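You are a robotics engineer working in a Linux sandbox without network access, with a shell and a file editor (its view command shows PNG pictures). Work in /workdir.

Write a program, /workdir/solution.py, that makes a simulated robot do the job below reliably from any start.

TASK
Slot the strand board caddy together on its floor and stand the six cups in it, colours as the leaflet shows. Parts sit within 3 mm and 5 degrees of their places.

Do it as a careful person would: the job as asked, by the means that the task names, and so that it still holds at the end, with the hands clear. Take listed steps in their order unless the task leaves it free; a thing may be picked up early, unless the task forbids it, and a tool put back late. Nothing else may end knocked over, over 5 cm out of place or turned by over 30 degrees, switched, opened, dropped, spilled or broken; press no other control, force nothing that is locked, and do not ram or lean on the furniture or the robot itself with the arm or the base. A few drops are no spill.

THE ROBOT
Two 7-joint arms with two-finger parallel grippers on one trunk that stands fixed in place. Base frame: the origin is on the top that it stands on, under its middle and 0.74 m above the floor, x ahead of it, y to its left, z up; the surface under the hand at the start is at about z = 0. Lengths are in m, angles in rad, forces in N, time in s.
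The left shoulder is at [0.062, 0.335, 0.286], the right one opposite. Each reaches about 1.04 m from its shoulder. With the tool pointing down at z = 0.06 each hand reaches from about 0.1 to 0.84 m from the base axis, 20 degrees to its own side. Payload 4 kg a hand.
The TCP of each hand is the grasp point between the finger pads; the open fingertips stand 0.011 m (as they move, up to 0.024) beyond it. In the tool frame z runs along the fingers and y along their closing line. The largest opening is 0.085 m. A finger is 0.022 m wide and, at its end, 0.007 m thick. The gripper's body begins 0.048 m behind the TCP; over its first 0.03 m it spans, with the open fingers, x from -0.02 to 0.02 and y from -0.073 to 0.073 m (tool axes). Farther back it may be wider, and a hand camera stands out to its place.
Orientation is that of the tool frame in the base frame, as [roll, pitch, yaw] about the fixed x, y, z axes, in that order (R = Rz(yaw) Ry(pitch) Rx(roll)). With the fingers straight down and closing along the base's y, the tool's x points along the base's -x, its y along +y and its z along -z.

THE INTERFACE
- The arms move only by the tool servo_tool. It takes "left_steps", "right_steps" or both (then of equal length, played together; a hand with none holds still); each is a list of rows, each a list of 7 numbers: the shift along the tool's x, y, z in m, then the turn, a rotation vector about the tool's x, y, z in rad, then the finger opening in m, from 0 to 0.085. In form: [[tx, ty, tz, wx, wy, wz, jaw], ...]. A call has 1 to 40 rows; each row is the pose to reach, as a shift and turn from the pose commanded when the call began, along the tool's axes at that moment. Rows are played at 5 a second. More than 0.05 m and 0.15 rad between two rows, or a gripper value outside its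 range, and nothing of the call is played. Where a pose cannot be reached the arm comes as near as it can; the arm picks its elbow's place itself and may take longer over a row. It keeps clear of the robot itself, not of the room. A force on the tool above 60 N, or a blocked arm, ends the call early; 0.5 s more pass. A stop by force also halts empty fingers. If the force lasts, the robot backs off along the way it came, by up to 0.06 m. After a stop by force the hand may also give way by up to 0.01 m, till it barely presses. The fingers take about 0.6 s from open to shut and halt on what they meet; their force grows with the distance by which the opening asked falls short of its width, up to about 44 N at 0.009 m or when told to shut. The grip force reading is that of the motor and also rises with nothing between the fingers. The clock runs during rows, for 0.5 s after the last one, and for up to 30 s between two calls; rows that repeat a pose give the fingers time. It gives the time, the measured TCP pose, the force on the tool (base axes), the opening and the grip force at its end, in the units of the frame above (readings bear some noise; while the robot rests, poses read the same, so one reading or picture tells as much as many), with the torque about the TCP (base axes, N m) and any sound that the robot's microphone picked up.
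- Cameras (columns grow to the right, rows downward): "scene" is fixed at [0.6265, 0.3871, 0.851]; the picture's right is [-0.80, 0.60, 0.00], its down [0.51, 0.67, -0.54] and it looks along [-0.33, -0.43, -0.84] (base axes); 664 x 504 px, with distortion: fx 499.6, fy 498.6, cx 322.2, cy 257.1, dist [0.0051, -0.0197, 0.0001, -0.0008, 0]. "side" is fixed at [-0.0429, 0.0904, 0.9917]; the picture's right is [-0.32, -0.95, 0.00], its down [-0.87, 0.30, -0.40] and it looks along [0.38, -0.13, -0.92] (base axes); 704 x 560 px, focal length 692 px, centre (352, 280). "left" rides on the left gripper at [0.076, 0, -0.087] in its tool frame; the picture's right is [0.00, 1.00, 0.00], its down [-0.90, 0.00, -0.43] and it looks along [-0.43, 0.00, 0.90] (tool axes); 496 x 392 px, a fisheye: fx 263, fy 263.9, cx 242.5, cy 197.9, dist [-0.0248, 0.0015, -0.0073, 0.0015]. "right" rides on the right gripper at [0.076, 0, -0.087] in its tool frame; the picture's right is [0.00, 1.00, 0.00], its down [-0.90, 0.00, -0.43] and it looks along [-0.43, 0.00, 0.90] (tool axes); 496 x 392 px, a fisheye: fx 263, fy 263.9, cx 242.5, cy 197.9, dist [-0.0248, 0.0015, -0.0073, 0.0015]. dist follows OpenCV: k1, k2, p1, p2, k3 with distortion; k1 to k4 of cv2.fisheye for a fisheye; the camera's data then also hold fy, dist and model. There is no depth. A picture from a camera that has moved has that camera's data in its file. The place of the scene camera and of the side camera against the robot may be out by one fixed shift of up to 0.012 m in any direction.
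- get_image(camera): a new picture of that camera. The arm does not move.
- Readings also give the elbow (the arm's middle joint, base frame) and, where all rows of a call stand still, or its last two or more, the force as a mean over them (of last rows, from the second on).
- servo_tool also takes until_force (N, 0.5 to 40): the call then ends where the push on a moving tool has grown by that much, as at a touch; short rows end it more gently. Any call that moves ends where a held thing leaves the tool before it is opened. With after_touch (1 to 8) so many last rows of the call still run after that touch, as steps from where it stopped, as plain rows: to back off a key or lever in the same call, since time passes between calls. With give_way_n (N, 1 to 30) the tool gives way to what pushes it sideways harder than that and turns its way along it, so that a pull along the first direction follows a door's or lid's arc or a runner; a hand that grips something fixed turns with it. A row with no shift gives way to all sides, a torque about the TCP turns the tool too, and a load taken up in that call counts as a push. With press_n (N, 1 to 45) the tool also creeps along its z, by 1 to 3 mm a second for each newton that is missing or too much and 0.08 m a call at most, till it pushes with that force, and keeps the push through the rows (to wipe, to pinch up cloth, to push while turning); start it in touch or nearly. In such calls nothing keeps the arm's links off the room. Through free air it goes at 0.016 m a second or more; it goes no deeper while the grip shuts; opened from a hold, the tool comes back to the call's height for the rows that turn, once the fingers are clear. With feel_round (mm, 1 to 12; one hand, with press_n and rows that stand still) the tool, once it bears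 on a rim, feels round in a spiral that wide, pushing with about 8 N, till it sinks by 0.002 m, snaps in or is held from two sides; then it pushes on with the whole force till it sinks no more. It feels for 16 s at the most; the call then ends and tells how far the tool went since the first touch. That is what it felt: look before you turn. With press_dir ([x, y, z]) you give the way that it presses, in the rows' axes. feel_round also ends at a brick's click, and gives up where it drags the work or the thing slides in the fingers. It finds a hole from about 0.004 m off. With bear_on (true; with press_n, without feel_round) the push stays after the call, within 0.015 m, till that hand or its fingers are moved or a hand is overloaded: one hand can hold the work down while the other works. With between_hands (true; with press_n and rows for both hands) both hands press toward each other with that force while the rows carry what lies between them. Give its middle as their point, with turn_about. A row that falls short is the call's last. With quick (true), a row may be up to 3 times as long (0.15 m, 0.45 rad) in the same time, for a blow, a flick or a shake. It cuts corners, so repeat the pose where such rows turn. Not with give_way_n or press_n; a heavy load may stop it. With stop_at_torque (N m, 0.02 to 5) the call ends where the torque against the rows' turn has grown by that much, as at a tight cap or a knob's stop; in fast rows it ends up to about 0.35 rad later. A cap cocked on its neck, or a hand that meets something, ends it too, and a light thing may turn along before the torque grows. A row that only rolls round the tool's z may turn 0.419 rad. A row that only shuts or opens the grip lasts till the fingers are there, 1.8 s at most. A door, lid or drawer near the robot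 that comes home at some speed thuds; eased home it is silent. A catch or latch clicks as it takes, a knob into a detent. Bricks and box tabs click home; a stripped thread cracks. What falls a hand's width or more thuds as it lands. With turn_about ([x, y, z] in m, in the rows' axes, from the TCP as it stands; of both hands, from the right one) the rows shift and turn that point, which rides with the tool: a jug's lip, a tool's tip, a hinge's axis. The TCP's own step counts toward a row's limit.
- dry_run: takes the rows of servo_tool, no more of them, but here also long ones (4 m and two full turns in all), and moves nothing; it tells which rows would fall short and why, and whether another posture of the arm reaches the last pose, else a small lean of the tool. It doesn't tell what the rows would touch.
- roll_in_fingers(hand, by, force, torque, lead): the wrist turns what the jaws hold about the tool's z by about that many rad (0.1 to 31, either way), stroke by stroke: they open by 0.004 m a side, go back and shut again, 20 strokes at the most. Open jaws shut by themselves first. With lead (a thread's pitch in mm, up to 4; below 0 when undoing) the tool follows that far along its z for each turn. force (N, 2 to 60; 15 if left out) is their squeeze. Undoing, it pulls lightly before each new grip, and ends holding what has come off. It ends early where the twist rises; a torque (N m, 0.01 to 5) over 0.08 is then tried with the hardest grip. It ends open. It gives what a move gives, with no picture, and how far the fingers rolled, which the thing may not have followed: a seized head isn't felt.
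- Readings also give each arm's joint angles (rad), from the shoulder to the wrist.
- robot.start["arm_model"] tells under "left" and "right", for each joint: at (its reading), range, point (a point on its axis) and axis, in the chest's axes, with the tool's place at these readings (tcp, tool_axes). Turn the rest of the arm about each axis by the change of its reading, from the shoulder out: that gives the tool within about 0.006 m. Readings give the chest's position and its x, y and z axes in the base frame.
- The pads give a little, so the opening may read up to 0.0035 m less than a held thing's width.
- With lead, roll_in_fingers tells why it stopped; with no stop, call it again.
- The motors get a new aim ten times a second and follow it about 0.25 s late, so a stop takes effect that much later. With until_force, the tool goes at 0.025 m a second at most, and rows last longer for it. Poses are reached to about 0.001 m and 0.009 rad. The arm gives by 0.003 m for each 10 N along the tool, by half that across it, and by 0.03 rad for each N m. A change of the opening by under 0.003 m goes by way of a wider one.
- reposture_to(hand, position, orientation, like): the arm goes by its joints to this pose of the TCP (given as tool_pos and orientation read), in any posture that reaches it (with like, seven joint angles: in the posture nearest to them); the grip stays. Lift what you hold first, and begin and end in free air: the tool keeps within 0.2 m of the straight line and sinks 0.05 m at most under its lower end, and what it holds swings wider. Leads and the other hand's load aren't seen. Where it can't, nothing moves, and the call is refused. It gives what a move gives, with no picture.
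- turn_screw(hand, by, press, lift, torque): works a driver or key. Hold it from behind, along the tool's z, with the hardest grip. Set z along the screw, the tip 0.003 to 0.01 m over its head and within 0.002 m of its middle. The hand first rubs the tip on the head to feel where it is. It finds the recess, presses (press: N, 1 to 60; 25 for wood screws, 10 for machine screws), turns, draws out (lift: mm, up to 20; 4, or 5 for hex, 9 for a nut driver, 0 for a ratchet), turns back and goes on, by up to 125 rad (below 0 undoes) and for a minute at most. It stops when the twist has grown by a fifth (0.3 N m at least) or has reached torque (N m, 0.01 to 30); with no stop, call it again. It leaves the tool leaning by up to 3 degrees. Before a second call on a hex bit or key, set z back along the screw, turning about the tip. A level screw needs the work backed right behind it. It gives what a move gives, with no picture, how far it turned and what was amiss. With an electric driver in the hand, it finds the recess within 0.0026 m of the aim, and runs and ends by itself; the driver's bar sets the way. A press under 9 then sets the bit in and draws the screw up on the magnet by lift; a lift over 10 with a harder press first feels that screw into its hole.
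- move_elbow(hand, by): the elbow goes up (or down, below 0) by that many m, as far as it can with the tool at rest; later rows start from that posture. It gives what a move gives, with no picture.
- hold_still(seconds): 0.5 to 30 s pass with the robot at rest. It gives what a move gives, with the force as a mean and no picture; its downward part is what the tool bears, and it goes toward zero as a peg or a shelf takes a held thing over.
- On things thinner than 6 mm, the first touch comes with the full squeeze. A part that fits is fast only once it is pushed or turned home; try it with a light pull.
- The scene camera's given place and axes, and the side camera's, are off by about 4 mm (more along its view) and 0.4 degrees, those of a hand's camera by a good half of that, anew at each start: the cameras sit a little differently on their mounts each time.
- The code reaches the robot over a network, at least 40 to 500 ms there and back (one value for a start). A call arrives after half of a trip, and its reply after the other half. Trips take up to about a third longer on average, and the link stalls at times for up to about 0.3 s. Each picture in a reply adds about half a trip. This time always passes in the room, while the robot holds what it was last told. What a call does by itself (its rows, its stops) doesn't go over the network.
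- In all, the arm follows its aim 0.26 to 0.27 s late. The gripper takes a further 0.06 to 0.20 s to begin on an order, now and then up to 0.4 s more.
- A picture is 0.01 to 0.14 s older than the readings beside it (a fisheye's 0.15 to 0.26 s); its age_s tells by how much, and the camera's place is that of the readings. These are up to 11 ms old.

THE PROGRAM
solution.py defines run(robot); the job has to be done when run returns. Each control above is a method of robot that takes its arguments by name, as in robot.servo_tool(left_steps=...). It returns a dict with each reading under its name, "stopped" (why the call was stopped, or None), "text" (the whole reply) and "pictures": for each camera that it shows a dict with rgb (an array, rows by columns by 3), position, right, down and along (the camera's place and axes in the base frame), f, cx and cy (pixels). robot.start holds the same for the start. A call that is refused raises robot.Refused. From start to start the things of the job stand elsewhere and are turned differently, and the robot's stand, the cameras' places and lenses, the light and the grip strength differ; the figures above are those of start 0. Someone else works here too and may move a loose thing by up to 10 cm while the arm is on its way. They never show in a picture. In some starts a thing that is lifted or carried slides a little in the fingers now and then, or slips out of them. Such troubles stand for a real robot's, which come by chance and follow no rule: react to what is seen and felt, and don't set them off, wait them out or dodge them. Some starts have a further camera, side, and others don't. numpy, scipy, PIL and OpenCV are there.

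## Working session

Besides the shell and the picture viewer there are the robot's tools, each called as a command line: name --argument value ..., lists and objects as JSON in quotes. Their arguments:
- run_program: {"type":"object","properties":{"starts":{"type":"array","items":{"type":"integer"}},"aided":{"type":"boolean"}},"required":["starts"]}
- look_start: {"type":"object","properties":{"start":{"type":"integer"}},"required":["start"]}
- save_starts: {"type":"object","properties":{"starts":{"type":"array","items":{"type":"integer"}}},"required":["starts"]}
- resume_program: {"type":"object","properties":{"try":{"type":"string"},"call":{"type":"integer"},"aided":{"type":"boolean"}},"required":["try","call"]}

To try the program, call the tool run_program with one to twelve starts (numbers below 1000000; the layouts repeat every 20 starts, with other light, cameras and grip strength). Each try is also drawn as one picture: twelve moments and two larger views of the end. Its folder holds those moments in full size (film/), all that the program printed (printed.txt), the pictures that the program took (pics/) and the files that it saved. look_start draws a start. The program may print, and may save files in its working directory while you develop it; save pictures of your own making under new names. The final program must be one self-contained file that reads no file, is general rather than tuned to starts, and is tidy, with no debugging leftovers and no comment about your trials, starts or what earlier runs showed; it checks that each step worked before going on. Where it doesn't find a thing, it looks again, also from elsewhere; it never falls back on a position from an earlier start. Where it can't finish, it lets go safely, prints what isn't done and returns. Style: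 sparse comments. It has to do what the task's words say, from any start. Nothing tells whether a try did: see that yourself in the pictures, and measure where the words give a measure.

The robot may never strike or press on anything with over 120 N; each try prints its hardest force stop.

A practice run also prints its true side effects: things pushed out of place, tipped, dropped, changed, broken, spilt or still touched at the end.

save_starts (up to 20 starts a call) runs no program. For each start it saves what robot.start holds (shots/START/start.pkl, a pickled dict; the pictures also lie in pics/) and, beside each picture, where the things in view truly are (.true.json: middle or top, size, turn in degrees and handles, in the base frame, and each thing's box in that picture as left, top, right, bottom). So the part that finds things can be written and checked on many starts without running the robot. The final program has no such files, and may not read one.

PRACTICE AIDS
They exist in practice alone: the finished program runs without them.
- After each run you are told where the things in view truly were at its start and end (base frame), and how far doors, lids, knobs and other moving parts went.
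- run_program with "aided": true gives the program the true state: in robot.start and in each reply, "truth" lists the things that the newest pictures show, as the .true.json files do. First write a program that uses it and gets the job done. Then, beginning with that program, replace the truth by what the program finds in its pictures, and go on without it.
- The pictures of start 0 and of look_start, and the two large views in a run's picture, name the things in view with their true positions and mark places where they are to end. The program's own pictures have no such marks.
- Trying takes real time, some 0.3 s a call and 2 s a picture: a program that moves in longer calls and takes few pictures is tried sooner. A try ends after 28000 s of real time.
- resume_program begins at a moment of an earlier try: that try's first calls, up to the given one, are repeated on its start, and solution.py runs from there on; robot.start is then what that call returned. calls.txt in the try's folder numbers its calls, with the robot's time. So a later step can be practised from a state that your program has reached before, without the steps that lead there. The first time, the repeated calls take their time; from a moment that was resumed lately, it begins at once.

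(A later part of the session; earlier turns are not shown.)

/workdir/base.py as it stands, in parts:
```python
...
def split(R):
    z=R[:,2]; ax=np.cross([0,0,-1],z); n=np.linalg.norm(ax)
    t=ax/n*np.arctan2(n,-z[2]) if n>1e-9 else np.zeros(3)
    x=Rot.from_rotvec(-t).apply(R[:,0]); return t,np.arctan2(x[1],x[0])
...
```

View /workdir/runs/052_start1014/film.png

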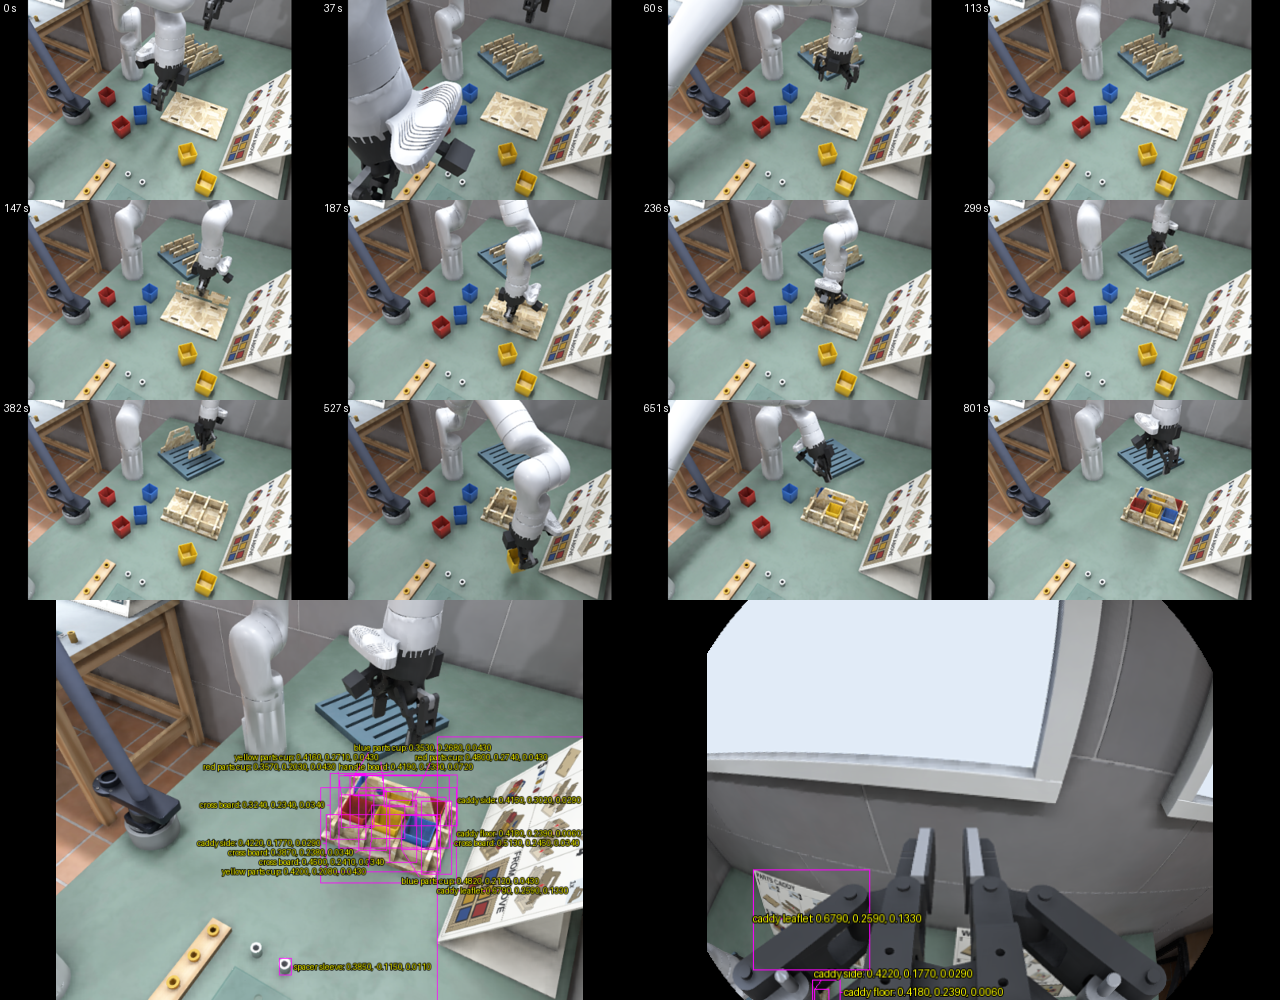

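View /workdir/runs/052_start1019/film.png

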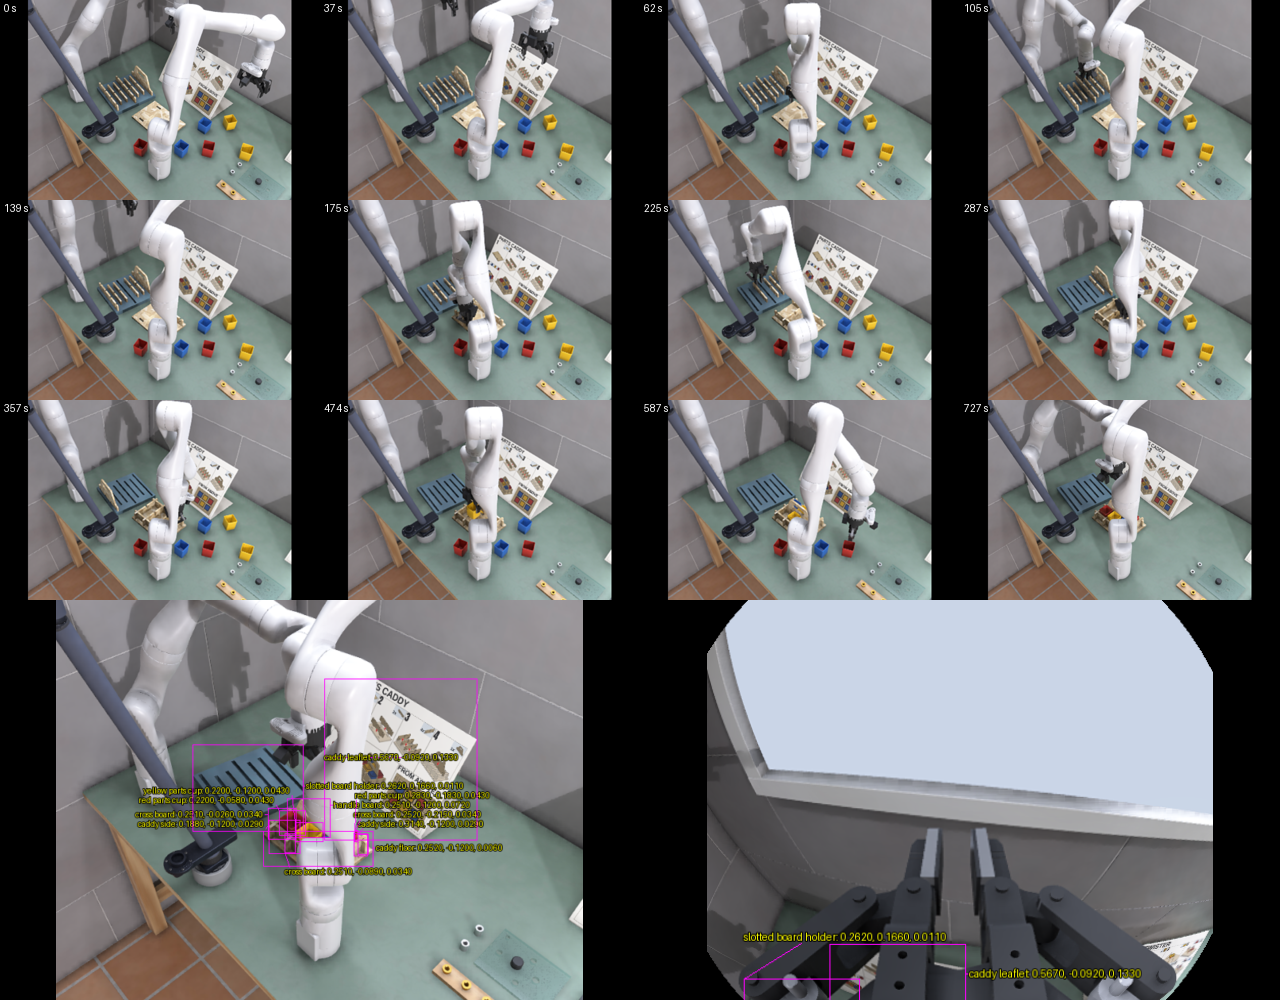

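```bash
cd /workdir && for d in runs/052_*; do echo $d $(ls $d/pics/*.png $d/pics/*.jpg 2>/dev/null | wc -l) $(awk '{print $4}' $d/calls.txt | sort | uniq -c | tr -s ' ' | tr '\n' ' '); done; ls runs/052_start1014/pics | head -12
cat > sheet52.py <<'E'
import sys, glob, cv2, numpy as np
d = sys.argv[1]
fs = sorted(f for f in glob.glob(f'runs/{d}/pics/*') if not f.endswith('.json') and ('left' in f or 'right' in f))[int(sys.argv[2]):]
W, H, C = 165, 130, 11
sheet = np.zeros((H * -(-len(fs) // C), W * C, 3), np.uint8)
for i, f in enumerate(fs):
    im = cv2.resize(cv2.imread(f), (W, H), interpolation=cv2.INTER_AREA)
    cv2.putText(im, f.split('/')[-1][:5], (2, 12), 0, 0.42, (0, 255, 255), 1)
    sheet[i // C * H:(i // C + 1) * H, i % C * W:(i % C + 1) * W] = im
cv2.imwrite(f'v/sheet_{d}.png', sheet); print(len(fs), sheet.shape)
E
python sheet52.py 052_start1014 14; python sheet52.py 052_start1019 14
```

```text
runs/052_start1010 104 100 get_image 2 move_elbow 1 reposture_to 199 servo_tool
runs/052_start1011 102 98 get_image 4 move_elbow 1 reposture_to 186 servo_tool
runs/052_start1012 103 99 get_image 4 move_elbow 196 servo_tool
runs/052_start1013 106 102 get_image 6 move_elbow 1 reposture_to 197 servo_tool
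runs/052_start1014 116 112 get_image 6 move_elbow 1 reposture_to 212 servo_tool
runs/052_start1015 102 98 get_image 5 move_elbow 1 reposture_to 194 servo_tool
runs/052_start1016 107 103 get_image 3 move_elbow 1 reposture_to 193 servo_tool
runs/052_start1017 102 98 get_image 10 move_elbow 192 servo_tool
runs/052_start1018 102 98 get_image 3 move_elbow 205 servo_tool
runs/052_start1019 111 107 get_image 4 move_elbow 1 reposture_to 213 servo_tool
000_left.json
000_left.png
000_right.json
000_right.png
000_scene.json
000_scene.png
000_side.json
000_side.png
009_left.json
009_left.png
012_left.json
012_left.png
98 (1170, 1815, 3)
93 (1170, 1815, 3)
```

View /workdir/v/sheet_052_start1014.png

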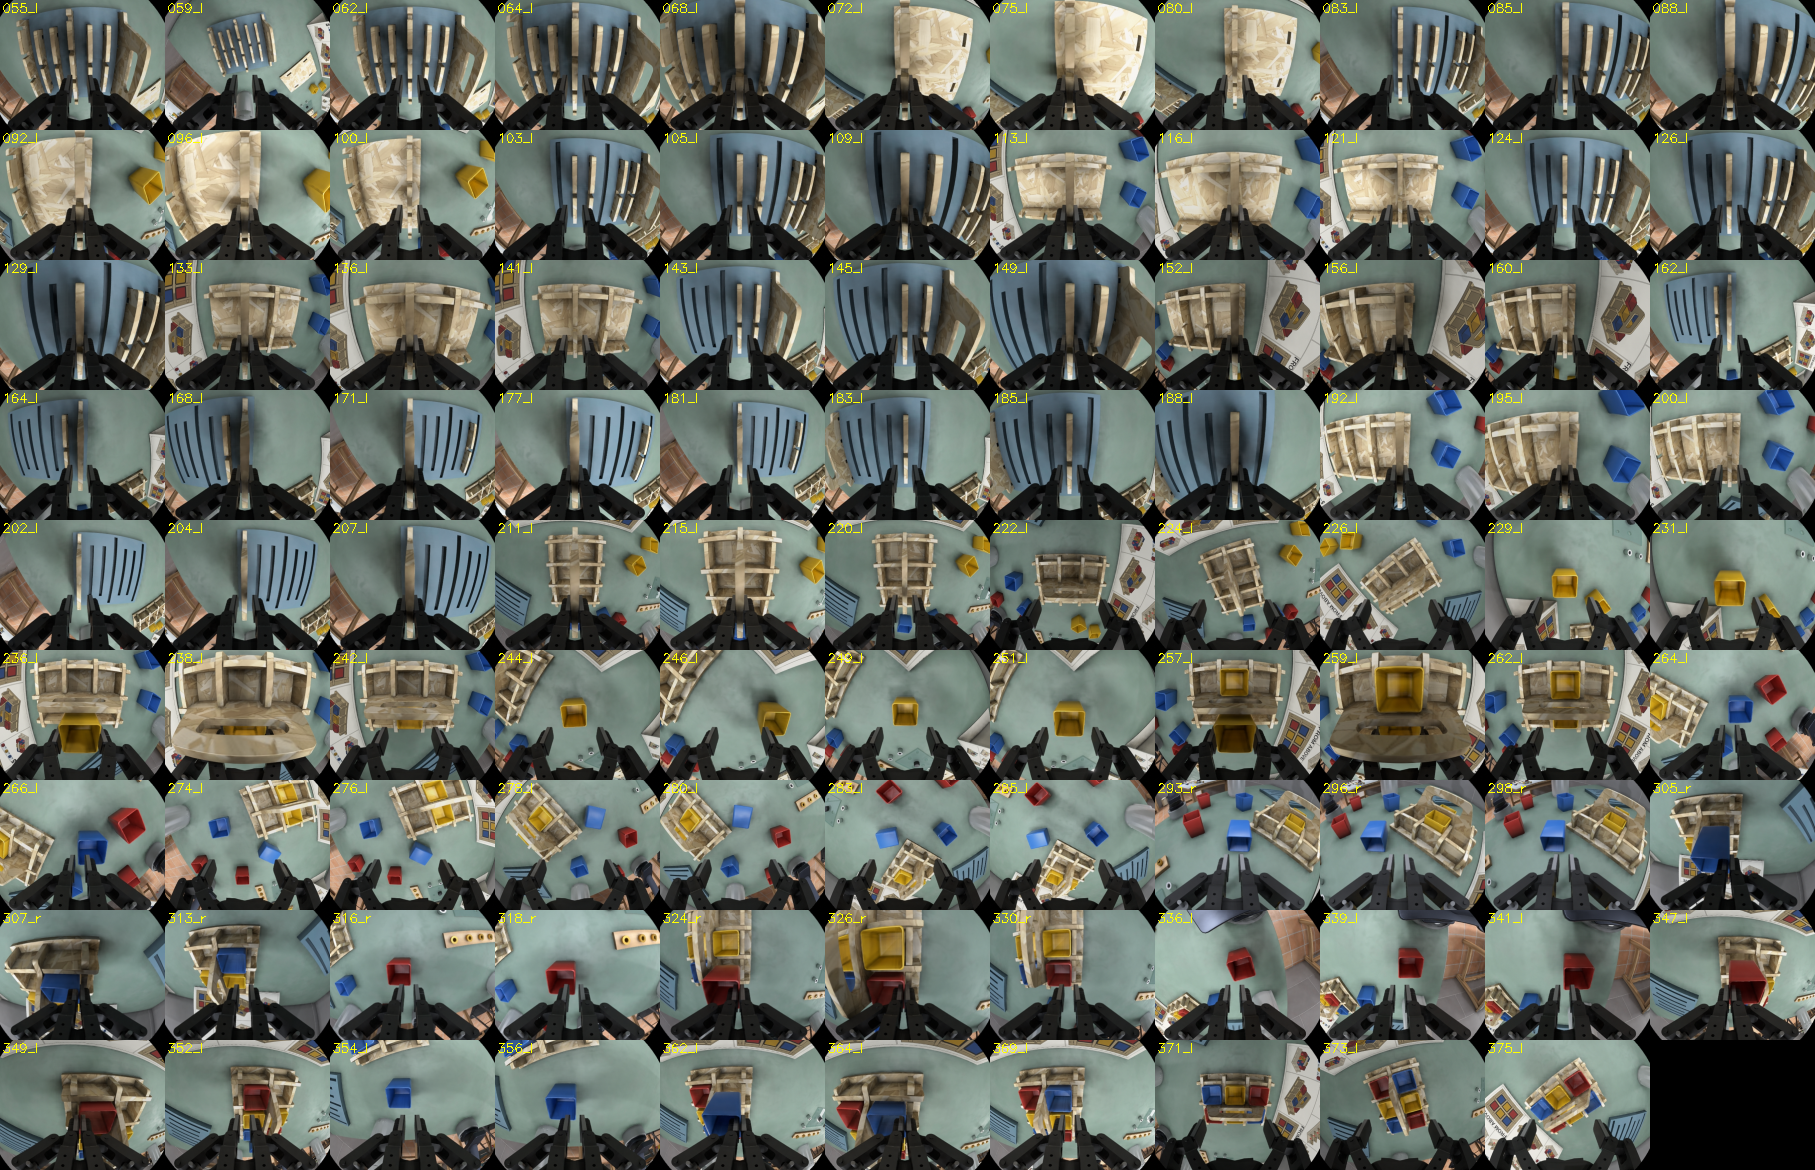

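View /workdir/v/sheet_052_start1019.png

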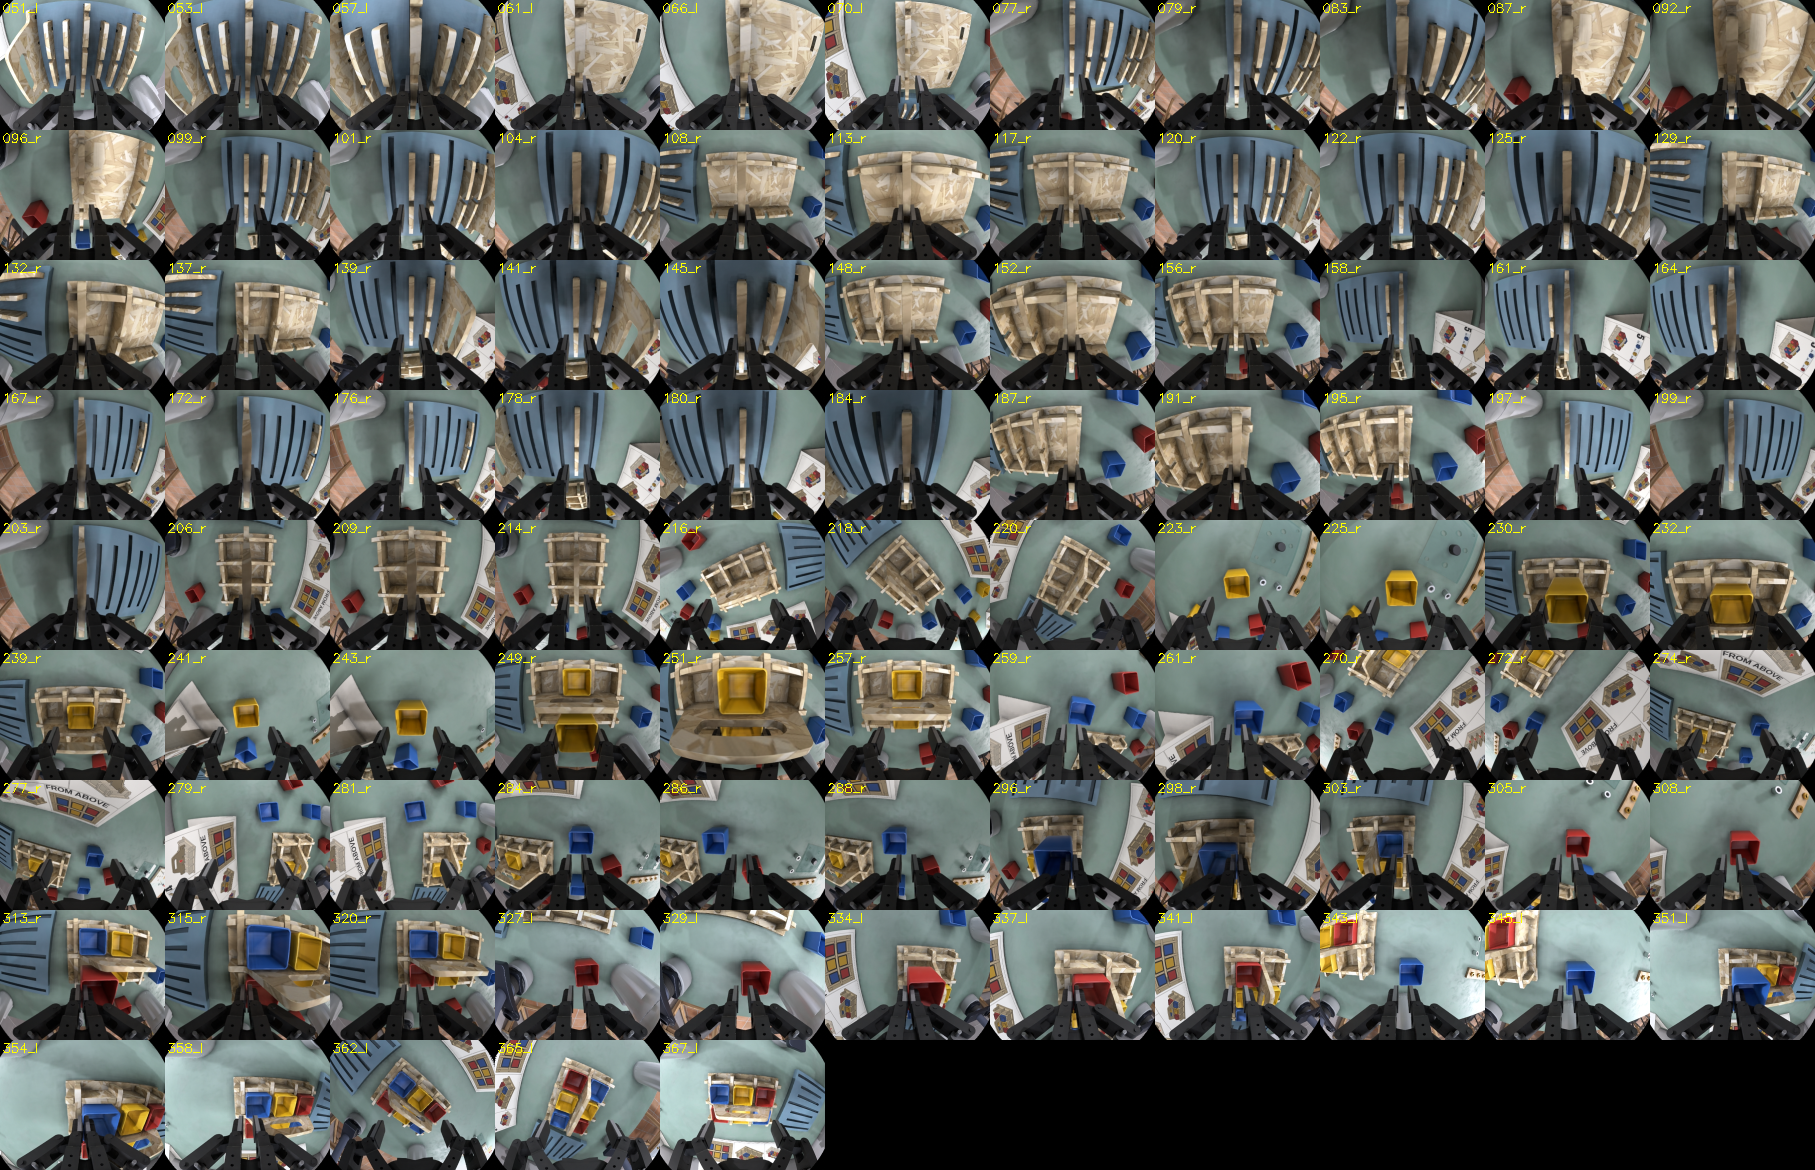

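```bash
cd /workdir && cat src/h_job.py | grep -v "LOG(" 
```

```text
# ---------------------------------------------------------------- handling

def steps(start, goal, step):
    n = int(np.ceil(apart(start, goal)[0] / step))
    return [blend(start, goal)(f) for f in np.linspace(0, 1, n + 1)[1:]]


class Handler(Planner):
    """Takes things and puts them in place."""
    chance = np.random.default_rng(1)

    def come_near(self, move):
        """Bring the open hand to just short of its grip; False if the thing is not as the plan expects."""
        arm, body, jaw = move.arm, move.body, move.grip.jaw
        if not self.travel(arm, move.short_of_grip(LIFT), jaw):
            raise Trouble(f'there is no way to the {body}')
        if not (self.look_at_stray(move) if body.astray else self.look(arm, body.parent or body, ROUGH)):
            return False
        stopped = self.play(arm, straight(arm.aim, move.short_of_grip(0.04), 0.015), rest=3)
        if stopped or not (body.astray or self.look(arm, body.parent or body)):
            self.rise(arm, 0.04)
            return False
        self.trim(arm, 0.7)
        return True

    def look_at_stray(self, move):
        arm, body, jaw = move.arm, move.body, move.grip.jaw
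        if self.look_round(arm, body, move.short_of_grip(LIFT), jaw):
            clear = self.room(arm, body).hand_clear(arm, move.short_of_grip(0), jaw, -0.003)
            return clear and self.travel(arm, move.short_of_grip(LIFT), jaw)
        if body.parent is None:
            self.find_fallen(arm, body, [body.middle])
        return False

    def pick(self, move):
        """Take the thing, also from the other hand; False if that did not work."""
        arm, body, grip, giver = move.arm, move.body, move.grip, self.other(move.arm)
        if not self.come_near(move):
            return False
        bend, pick = move.short_of_grip(0.036), move.short_of_grip(0)
        back = unit(bend[:3, 3] - pick[:3, 3])
        self.play(arm, steps(arm.aim, bend, 0.004) + steps(bend, pick, 0.004), rest=1, until_force=7)
        if there := (arm.pose - pick)[:3, 3] @ back < 0.004:
            self.set_jaw(arm, 0.0)
        if not (there and max(grip.width - 0.004, 0.6 * grip.width) < arm.opening < grip.width + 0.003):
            self.mishaps.append((arm, body, grip))
            self.set_jaw(arm, grip.jaw)
            self.rise(arm, LIFT, back)
            return False
        way = [] if giver.held else self.lift_off(move, self.room(arm, body), arm.aim)
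        spot = shift(*body.middle[:2])
        self.origins[body] = [] if body.parent else [Place(None, spot, lie=inv(spot) @ body.pose)]
        off = twist(inv(arm.pose) @ body.pose @ grip.pose) * (1, 0, 1, 0, 1, 0)
        body.parent, body.local = arm, frame(off[:3], off[3:]) @ inv(grip.pose)
        arm.held, arm.grip, arm.grain = body, grip, None
        if giver.held:
            giver.held = None
            self.set_jaw(giver, giver.grip.jaw)
            self.part_hands(giver, arm)
        if body.kind != 'cup' and grip in GRIPS[body.kind]:
            self.mark_held(arm)
        self.play(arm, way, rest=2)
        return True

    def mark_held(self, arm):
        view, body = self.view(arm.name), arm.held
        fit = Fit([view], [body], self.things, {body: (0.001, 0.0004, 0, 0, 0, 0.003)}, FINE)
        if fit.agreement()[0] < 0.7:
            fit.undo()
        arm.grain = Grain(view, body)

    @staticmethod
    def height(move):
        return move.body.pose[2, 3] - move.place.pose(0)[2, 3]

    @staticmethod
    def goal(move, height, offset=(0, 0, 0)):
        return move.place.pose(move.turn, flat(*offset, height)) @ inv(move.body.local)

    def rub(self, move, size):
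        """Slide the board about on the rim under a light push, so that it drops in where it fits."""
        arm = move.arm
        for phase in self.chance.uniform(0, 2 * np.pi, (4, 3)):
            offsets = size * np.sin(phase + np.outer(range(14), (0.4, 0.95, 0.6))) * (0.0016, 0.0012, 0.009)
            way = [self.goal(move, self.height(move), offset) for offset in offsets]
            self.play(arm, way, press_n=2.5, press_dir=(-arm.aim[2, :3]).tolist())
            arm.aim = raised(arm.aim, arm.pose[2, 3] - arm.aim[2, 3])
            if self.height(move) < move.place.rim - 0.003:
                return

    def enter(self, move):
        """Bring the board's joints in, never pushing hard enough to turn it in the fingers."""
        arm, body, place = move.arm, move.body, move.place
        for size in (1, 1.4, 1, 1.8, 1, 1.4, 2):
            held = body.local
            self.play(arm, steps(arm.aim, self.goal(move, place.entry + 0.004), 0.004), rest=2, until_force=7)
            self.trim(arm, 0.5)
            start = self.goal(move, self.height(move))
            self.play(arm, [start] + steps(start, self.goal(move, place.rim - 0.005), 0.0012), rest=1, until_force=3.5)
            if self.height(move) > place.rim - 0.003:
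                self.rub(move, size)
            self.glance(arm, place.parent)
            if self.height(move) < place.rim - 0.003 and apart(held, body.local)[1] < 0.015 and self.push_home(move):
                return True
            self.draw_out(move, 0.008)
            if not self.look(arm, place.parent):
                break
        return False

    def draw_out(self, move, clearance):
        arm = move.arm
        self.trim(arm)
        lift = max(0.004, move.place.entry + clearance - self.height(move))
        self.play(arm, steps(arm.aim, raised(arm.aim, lift), 0.003), rest=2)

    def push_home(self, move):
        arm, held = move.arm, move.body.local
        for force in (6, 10, 14):
            self.play(arm, steps(arm.aim, raised(arm.aim, -self.height(move) - 0.004), 0.002), rest=1, until_force=force)
            if self.height(move) > 0.002:
                self.glance(arm, move.place.parent)
            if self.height(move) <= 0.002:
                return True
            if apart(held, move.body.local)[1] > 0.025:
                break
            self.trim(arm)
            wiggle = 0.001 * np.array([(1, 0, -1), (0, 1, -1), (-1, 0, -1), (0, -1, -1), (0, 0, -1)])
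            self.play(arm, [arm.aim @ frame(step) for step in wiggle], rest=1)
        return False

    def lower(self, move):
        """Lower a cup into its cell, or a thing onto the table."""
        arm, place = move.arm, move.place
        for x, y in ((0, 0), (0, 0), (0.003, 0), (-0.003, 0), (0, 0.003), (0, -0.003)):
            top = self.goal(move, place.entry + 0.004, (x, y, 0))
            bottom = self.goal(move, -0.003, (x, y, 0))
            bottom[2, 3] = max(bottom[2, 3], move.poses()[3][2, 3] - 0.002)
            self.play(arm, steps(arm.aim, top, 0.004) + steps(top, bottom, 0.003), rest=1, until_force=5)
            if place.parent is None:
                return True
            if self.height(move) < 0.022:
                self.centre(move)
                return True
            self.play(arm, steps(arm.aim, raised(arm.aim, 0.015), 0.005), rest=2)
            self.glance(arm, place.parent)
        return False

    def centre(self, move):
        """Bring a cup to the very middle of its cell."""
        arm = move.arm
        self.glance(arm, move.place.parent)
        for _ in range(3):
            goal = self.goal(move, max(self.height(move), 0.001))
            if np.linalg.norm((move.body.pose - move.place.pose(0))[:2, 3]) < 0.0006:
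                return
            self.trim(arm)
            self.play(arm, [goal], rest=2, until_force=4)

    def let_go(self, move):
        arm, body, place = move.arm, move.body, move.place
        body.put(place.pose(move.turn), place.parent)
        body.astray, arm.held = place.parent is None and (body.kind != 'cup' or place.lie[2, 2] < 0.9), None
        self.set_jaw(arm, move.grip.jaw)
        self.rise(arm, 0.06)

    def put(self, move):
        arm, body, place = move.arm, move.body, move.place
        for _ in range(4):
            if not self.travel(arm, place.hover(move.turn) @ inv(body.local)):
                raise Trouble(f'there is no way to the place of the {body}')
            if place.parent is None or self.look(arm, place.parent, ROUGH):
                break
        else:
            raise Trouble(f'the place of the {body} is not to be seen')
        if not (self.lower(move) if body.kind == 'cup' or place.parent is None else self.enter(move)):
            self.draw_out(move, 0.03)
            raise Trouble(f'the {body} does not go in')
        if place.parent is self.floor and self.floor_shift is not None:
            self.slide_floor(move)
        self.let_go(move)

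    def slide_floor(self, move):
        """Draw the floor along by the board that stands in it."""
        arm, start, way, self.floor_shift = move.arm, move.arm.pose, self.floor_shift, None
        self.trim(arm)
        self.play(arm, steps(arm.aim, raised(way @ arm.aim, 0.002), 0.003), rest=2, until_force=10)
        self.floor.local = shift(*(arm.pose - start)[:2, 3]) @ self.floor.local
        self.glance(arm, self.floor)
        self.push_home(move)

    def set_down(self, arm):
        """Put what the hand holds on the table, or else back in the rack or where it lay."""
        body, room = arm.held, self.room(arm)
        rolls = sorted(np.arange(4) * np.pi / 2, key=lambda roll: (lying(body.kind, roll) @ inv(body.local))[2, 2])
        places = self.table_places(body, 0 if arm.grip in GRIPS[body.kind] else rolls[0])
        places += (self.stations(body) if arm.grain else []) + self.origins[body]
        load = apply(body.local, body.shape.skin)
        for place, turn in itertools.product(places, body.turns):
            move = Move(arm, body, arm.grip, place, turn)
            hover, put = move.poses()[2:]
            way = np.isfinite(move.cost((2, 3))) and room.route(arm, arm.joints, arm.aim, hover, arm.opening, load)
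            if way and room.trace(arm, way[1], straight(hover, put), arm.grip.jaw, 0.001) is not None:
                return self.put(move)
        raise Trouble(f'there is no room to set the {body} down')

    def carry_out(self, moves):
        """Make one move, or two with a hand-over between them; False if the thing was not taken."""
        first, last = moves[0], moves[-1]
        self.take_arm(first.arm)
        if not self.pick(first):
            return False
        if last is not first:
            if not self.travel(first.arm, first.poses()[3]):
                raise Trouble(f'there is no way to hand the {first.body} over')
            self.unpark(last.arm)
            if not self.pick(last):
                self.travel(first.arm, first.place.pose(0) @ inv(first.body.local))
                if not self.pick(last):
                    raise Trouble(f'the {last.arm.name} hand cannot take the {first.body} over')
            self.take_arm(last.arm)
        self.put(last)
        if not last.body.astray:
            self.look(last.arm, last.place.parent or last.body)
        return True

    def nudge(self, body):
        """Push a thing that no hand can take a little way and find it anew; False if that cannot be done."""
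        if sum(thing is body for thing, _ in self.nudges) >= 4 or not (push := self.plan_push(body)):
            return False
        arm, start, end = push
        way = unit((end - start)[:3, 3])
        self.nudges.append((body, way))
        self.take_arm(arm)
        if self.travel(arm, raised(start, LIFT), SHUT):
            self.play(arm, straight(arm.aim, raised(start, 0.036), 0.015), rest=3)
            self.trim(arm, 0.7)
            if not self.play(arm, steps(arm.aim, start, 0.004), rest=1, until_force=4):
                self.play(arm, steps(start, end, 0.003), rest=1, until_force=4)
                self.rise(arm, 0.005, -way)
            self.rise(arm, LIFT)
        self.find_fallen(arm, body, [body.middle])
        return True

    def recover(self, trouble):
        """Free the hands after a mishap, and find what has fallen."""
        if not isinstance(trouble, Lost):
            arm = next((arm for arm in self.arms if arm.held), self.active)
            try:
                self.rise(arm, 0.03)
                if arm.held:
                    self.take_arm(arm)
                    self.set_down(arm)
                self.withdraw(arm)
                return
            except Lost as lost:
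                trouble = lost
        arm = trouble.arm
        body, arm.held = arm.held, None
        self.things.remove(body)
        self.rise(arm, 0.07)
        self.find_fallen(arm, body, trouble.spots)


# ---------------------------------------------------------------- the job

ALLOWED, ASIDE = np.array([0.003, np.radians(5)]), 0.005
CUP_PLAY, BOARD_PLAY = (0.002, 0.002, 0.0005, 0.01, 0.01, 0.05), (0.001, 0.0005, 0.003, 0.01, 0.02, 0.005)


class Job(Handler):
    def __init__(self, robot):
        super().__init__(robot)
        self.stages, self.placed = [], {}

    @property
    def done(self):
        return {part: place for part, place in self.placed.items() if part.parent is self.floor}

    def lay_out(self):
        """The leaflet's steps: kind, colour and places."""
        floor, crosswise = self.floor, [flat(x * PITCH, 0, np.pi / 2) for x in (-1.5, -0.5, 0.5, 1.5)]
        self.stages = [('side', 'wood', [Place(floor, shift(0, y, 0), TAB) for y in (-PITCH, PITCH)]),
                      ('cross', 'wood', [Place(floor, T, WALL, WALL / 2) for T in crosswise]),
                      ('handle', 'wood', [Place(floor, np.eye(4), WALL, WALL / 2)])]
        for column, (row, side) in itertools.product((1, 0, 2), enumerate((1, -1))):
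            place = Place(floor, shift((column - 1) * PITCH, side * PITCH / 2, 0), WALL, aside=side * ASIDE)
            self.stages.append(('cup', self.found.pattern[3 * row + column], [place]))

    def cells_in_reach(self, way):
        """Whether, with the floor shifted so, a hand could bring a cup into each cell with room to spare."""
        floor = Body('floor', way @ self.floor.pose)
        parts = [Body(kind, place.local, floor) for kind, _, places in self.stages for place in places]
        scene = [b for b in self.things if b.kind in ('foot', 'rack', 'leaflet')] + [floor]
        for i, cup in list(enumerate(parts))[-6:]:
            place = Place(floor, cup.local, WALL, aside=ASIDE * np.sign(cup.local[1, 3]))
            for arm in self.arms:
                links = [(a, b, radius + 0.007) for a, b, radius in self.other(arm).capsules(self.other(arm).park_joints)]
                if self.way_in(arm, cup, GRIPS['cup'], [place], Room(scene + parts[:i], links, self.walls, True)):
                    break
            else:
                return False
        return True

    def make_room(self):
        """If the floor lies too near the robot, choose a small shift for it over bare table."""
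        if self.cells_in_reach(np.eye(4)):
            return
        room = Room([b for b in self.things if b is not self.floor], [], self.walls)
        for angle in (0, 0.6, -0.6, 1.2, -1.2, 1.8, -1.8, np.pi):
            way = shift(0.038 * np.cos(angle), 0.038 * np.sin(angle))
            points = apply(way @ self.floor.pose, self.floor.shape.skin) + (0, 0, 0.012)
            clear = min(room.gap(points, 0.02), *(self.found.bare_round(*p[:2]) for p in points)) > 0.01
            if clear and self.cells_in_reach(way):
                self.floor_shift = way
                return

    def transfer(self, bodies, places):
        """Bring one of the things to one of the places; gives the move, or None if none is possible."""
        trouble, missed = Trouble(f'the {bodies[0]} cannot be brought to its place'), []
        for _ in range(10):
            retrievals = (self.plan_retrieval(body, places) for body in bodies if body.astray)
            moves = next(filter(None, retrievals), None) or [self.plan([b for b in bodies if not b.astray], places)]
            if moves[0] is None:
                return None
            try:
                if self.carry_out(moves) and moves[-1].place in places:
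                    return moves[-1]
            except Trouble as mishap:
                trouble = mishap
                self.mishaps += [(move.arm, move.body, move.grip) for move in moves]
                self.recover(mishap)
            missed.append(body := moves[0].body)
            if body.parent is self.rack and missed.count(body) == 4:
                self.find_fallen(self.active, body, [body.middle])
        raise trouble

    def fill(self, kind, colour, places):
        for _ in range(16):
            free = [place for place in places if place not in self.done.values()]
            if not free:
                return
            bodies = [b for b in self.things if (b.kind, b.colour) == (kind, colour) and b not in self.done]
            if not bodies:
                raise Trouble(f'a {name_of(kind, colour)} is missing')
            if move := self.transfer(bodies, free):
                self.placed[move.body] = move.place
                self.measure(move.arm, [self.latest], [move.body])
                self.touch_up(move.body, 0.6 if kind == 'cup' else 0.9)
            elif not self.make_way(bodies, free):
                break
        raise Trouble(f'no arm can bring the {bodies[0]} to its place')

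    def misfit(self, part):
        """How far a part sits from its place, as a share of what is allowed."""
        return np.max(part.off(self.placed[part].pose(0)) / ALLOWED)

    def touch_up(self, part, limit):
        for _ in range(2):
            if part in self.done and self.misfit(part) > limit and (move := self.transfer([part], [self.placed[part]])):
                self.measure(move.arm, [self.latest], [part])

    def measure(self, arm, views, parts):
        """See how parts sit in the caddy, and look for those that are not there."""
        plays = {part: CUP_PLAY if part.kind == 'cup' else BOARD_PLAY for part in parts}
        fit = Fit(views, self.family(self.floor), self.things, {self.floor: PLANAR, **plays}, FINE)
        if sunk := [part for part in parts if part.local[2, 3] < -0.0007]:
            fit.undo()
            for part in sunk:  # It can be no lower than flat on the floor.
                part.local = flat(*part.local[:2, 3], heading(part.local))
                plays[part] = np.multiply(plays[part], (1, 1, 0, 0, 0, 1))
            fit = Fit(views, self.family(self.floor), self.things, {self.floor: PLANAR, **plays}, FINE)
        for part in parts:
            share, sight = likeness(views, [part], self.things)
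            if sight > 0.15 and (share < 0.5 or fit.agreement(part)[0] < 0.3):
                self.find_fallen(arm, part, [part.middle])
                part.astray = self.misfit(part) > 2.5
                part.put(part.pose, None if part.astray else self.floor)
            elif part.kind != 'cup' and len(views) == 1 and self.misfit(part) < 0.9:
                part.local = fit.origin[part]

    def make_way(self, bodies, places):
        """Change how things stand, since none of these can be brought to its place; False if there is no means."""
        standing = [body for body in bodies if not body.astray]
        if bodies[0].kind in ('side', 'cross') and self.shift_handle(bodies) or standing and self.relay(standing, places):
            return True
        return any(self.nudge(body) for body in bodies if body.astray)

    def shift_handle(self, boards):
        """The tall handle board keeps the hand off its neighbours in the rack."""
        def distance(pose):
            return min(apart(pose, board.pose)[0] for board in boards)
        handle = self.found.boards[-1]
        slots = [slot for slot in self.stations(handle) if distance(slot.pose(0)) > distance(handle.pose) + 0.02]
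        return distance(handle.pose) < 0.1 and any(self.transfer([handle], [slot]) for slot in slots)

    def relay(self, bodies, places):
        """Stand one of the things where it can be taken on from."""
        body = bodies[0]
        for station in self.stations(body):
            was = body.parent, body.local
            body.put(station.pose(0), station.parent)
            onward = self.plan([body], places)
            body.parent, body.local = was
            if onward and self.transfer(bodies, [station]):
                return True
        return False

    def inspect(self):
        """Look the caddy over from three sides."""
        arm = self.handy_arm(self.floor.middle, self.active, 0.1)
        self.take_arm(arm)
        goals = [self.over(arm, self.floor.middle, 0.2, yaw) @ shift(0.03) for yaw in (1.9, 0, -1.9)]
        views = [self.view(arm.name) for goal in goals if self.travel(arm, goal, 0.085)]
        if not (views and self.locate(views[0], self.floor)):
            raise Trouble('the caddy cannot be looked over')
        self.measure(arm, views, list(self.done))

    def assemble(self):
        self.survey()
        self.lay_out()
        self.make_room()
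        boards, cups = self.stages[:3], self.stages[3:]
        for stage in boards:
            self.fill(*stage)
        self.inspect()
        if len(self.undone()) > len(cups):
            raise Trouble('the boards do not sit as they should')
        for _ in range(3):
            for stage in cups:
                try:
                    self.fill(*stage)
                except Trouble as trouble:
                    if any(arm.held for arm in self.arms):
                        raise
                    print(f'Going on, though {trouble}.')
            self.inspect()
            for part in self.done:
                if part.kind == 'cup':
                    self.touch_up(part, 0.75)
            if not self.undone():
                return

    def stand_back(self):
        """Let go of what is held, where it cannot fall far, and take the hands away."""
        for arm in sorted(self.arms, key=lambda a: a.pose[2, 3]):
            if arm.held:
                with contextlib.suppress(Trouble, self.robot.Refused):
                    self.set_down(arm)
            if arm.held:
                arm.held = None
                self.play(arm, steps(arm.aim, raised(arm.aim, -arm.aim[2, 3]), 0.004), until_force=5)
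                self.set_jaw(arm, arm.grip.jaw)
            self.rise(arm, max(0.0, 0.28 - arm.aim[2, 3]))

    def undone(self):
        good = [place for part, place in self.done.items() if self.misfit(part) <= 1]
        names = [name_of(kind, colour) for kind, colour, places in self.stages for place in places if place not in good]
        return names if self.stages else ['all parts']


def run(robot):
    job = Job(robot)
    JOB[0] = job  # LOG
    try:
        job.assemble()
    except Exception as trouble:
        print(f'Stopped: {trouble}.')
    with contextlib.suppress(Trouble, robot.Refused):
        job.stand_back()
    undone = ', '.join(job.undone())
    print(f'Not in place: {undone}.' if undone else 'The caddy is together and the six cups stand in it.')
```

```bash
cd /workdir && cmp solution.py runs/052_start1019/solution.py && echo "solution.py is the file that was run"; python sheet52.py 052_start1013 14; python sheet52.py 052_start1016 14
python - <<'E'
import cv2, numpy as np
a=[cv2.imread(f'runs/052_start1014/pics/{n}.png') for n in ('266_left','278_left','293_right')]
b=[cv2.imread(f'runs/052_start1019/pics/{n}.png') for n in ('261_right','279_right','367_right')]
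cv2.imwrite('v/slips52.png',np.vstack([np.hstack(a),np.hstack(b)]))
E
```

```text
solution.py is the file that was run
88 (1040, 1815, 3)
89 (1170, 1815, 3)[ WARN:0@0.053] global loadsave.cpp:275 findDecoder imread_('runs/052_start1019/pics/367_right.png'): can't open/read file: check file path/integrity
Traceback (most recent call last):
  File "<stdin>", line 4, in <module>
ValueError: all the input arrays must have same number of dimensions, but the array at index 0 has 3 dimension(s) and the array at index 2 has 1 dimension(s)
```

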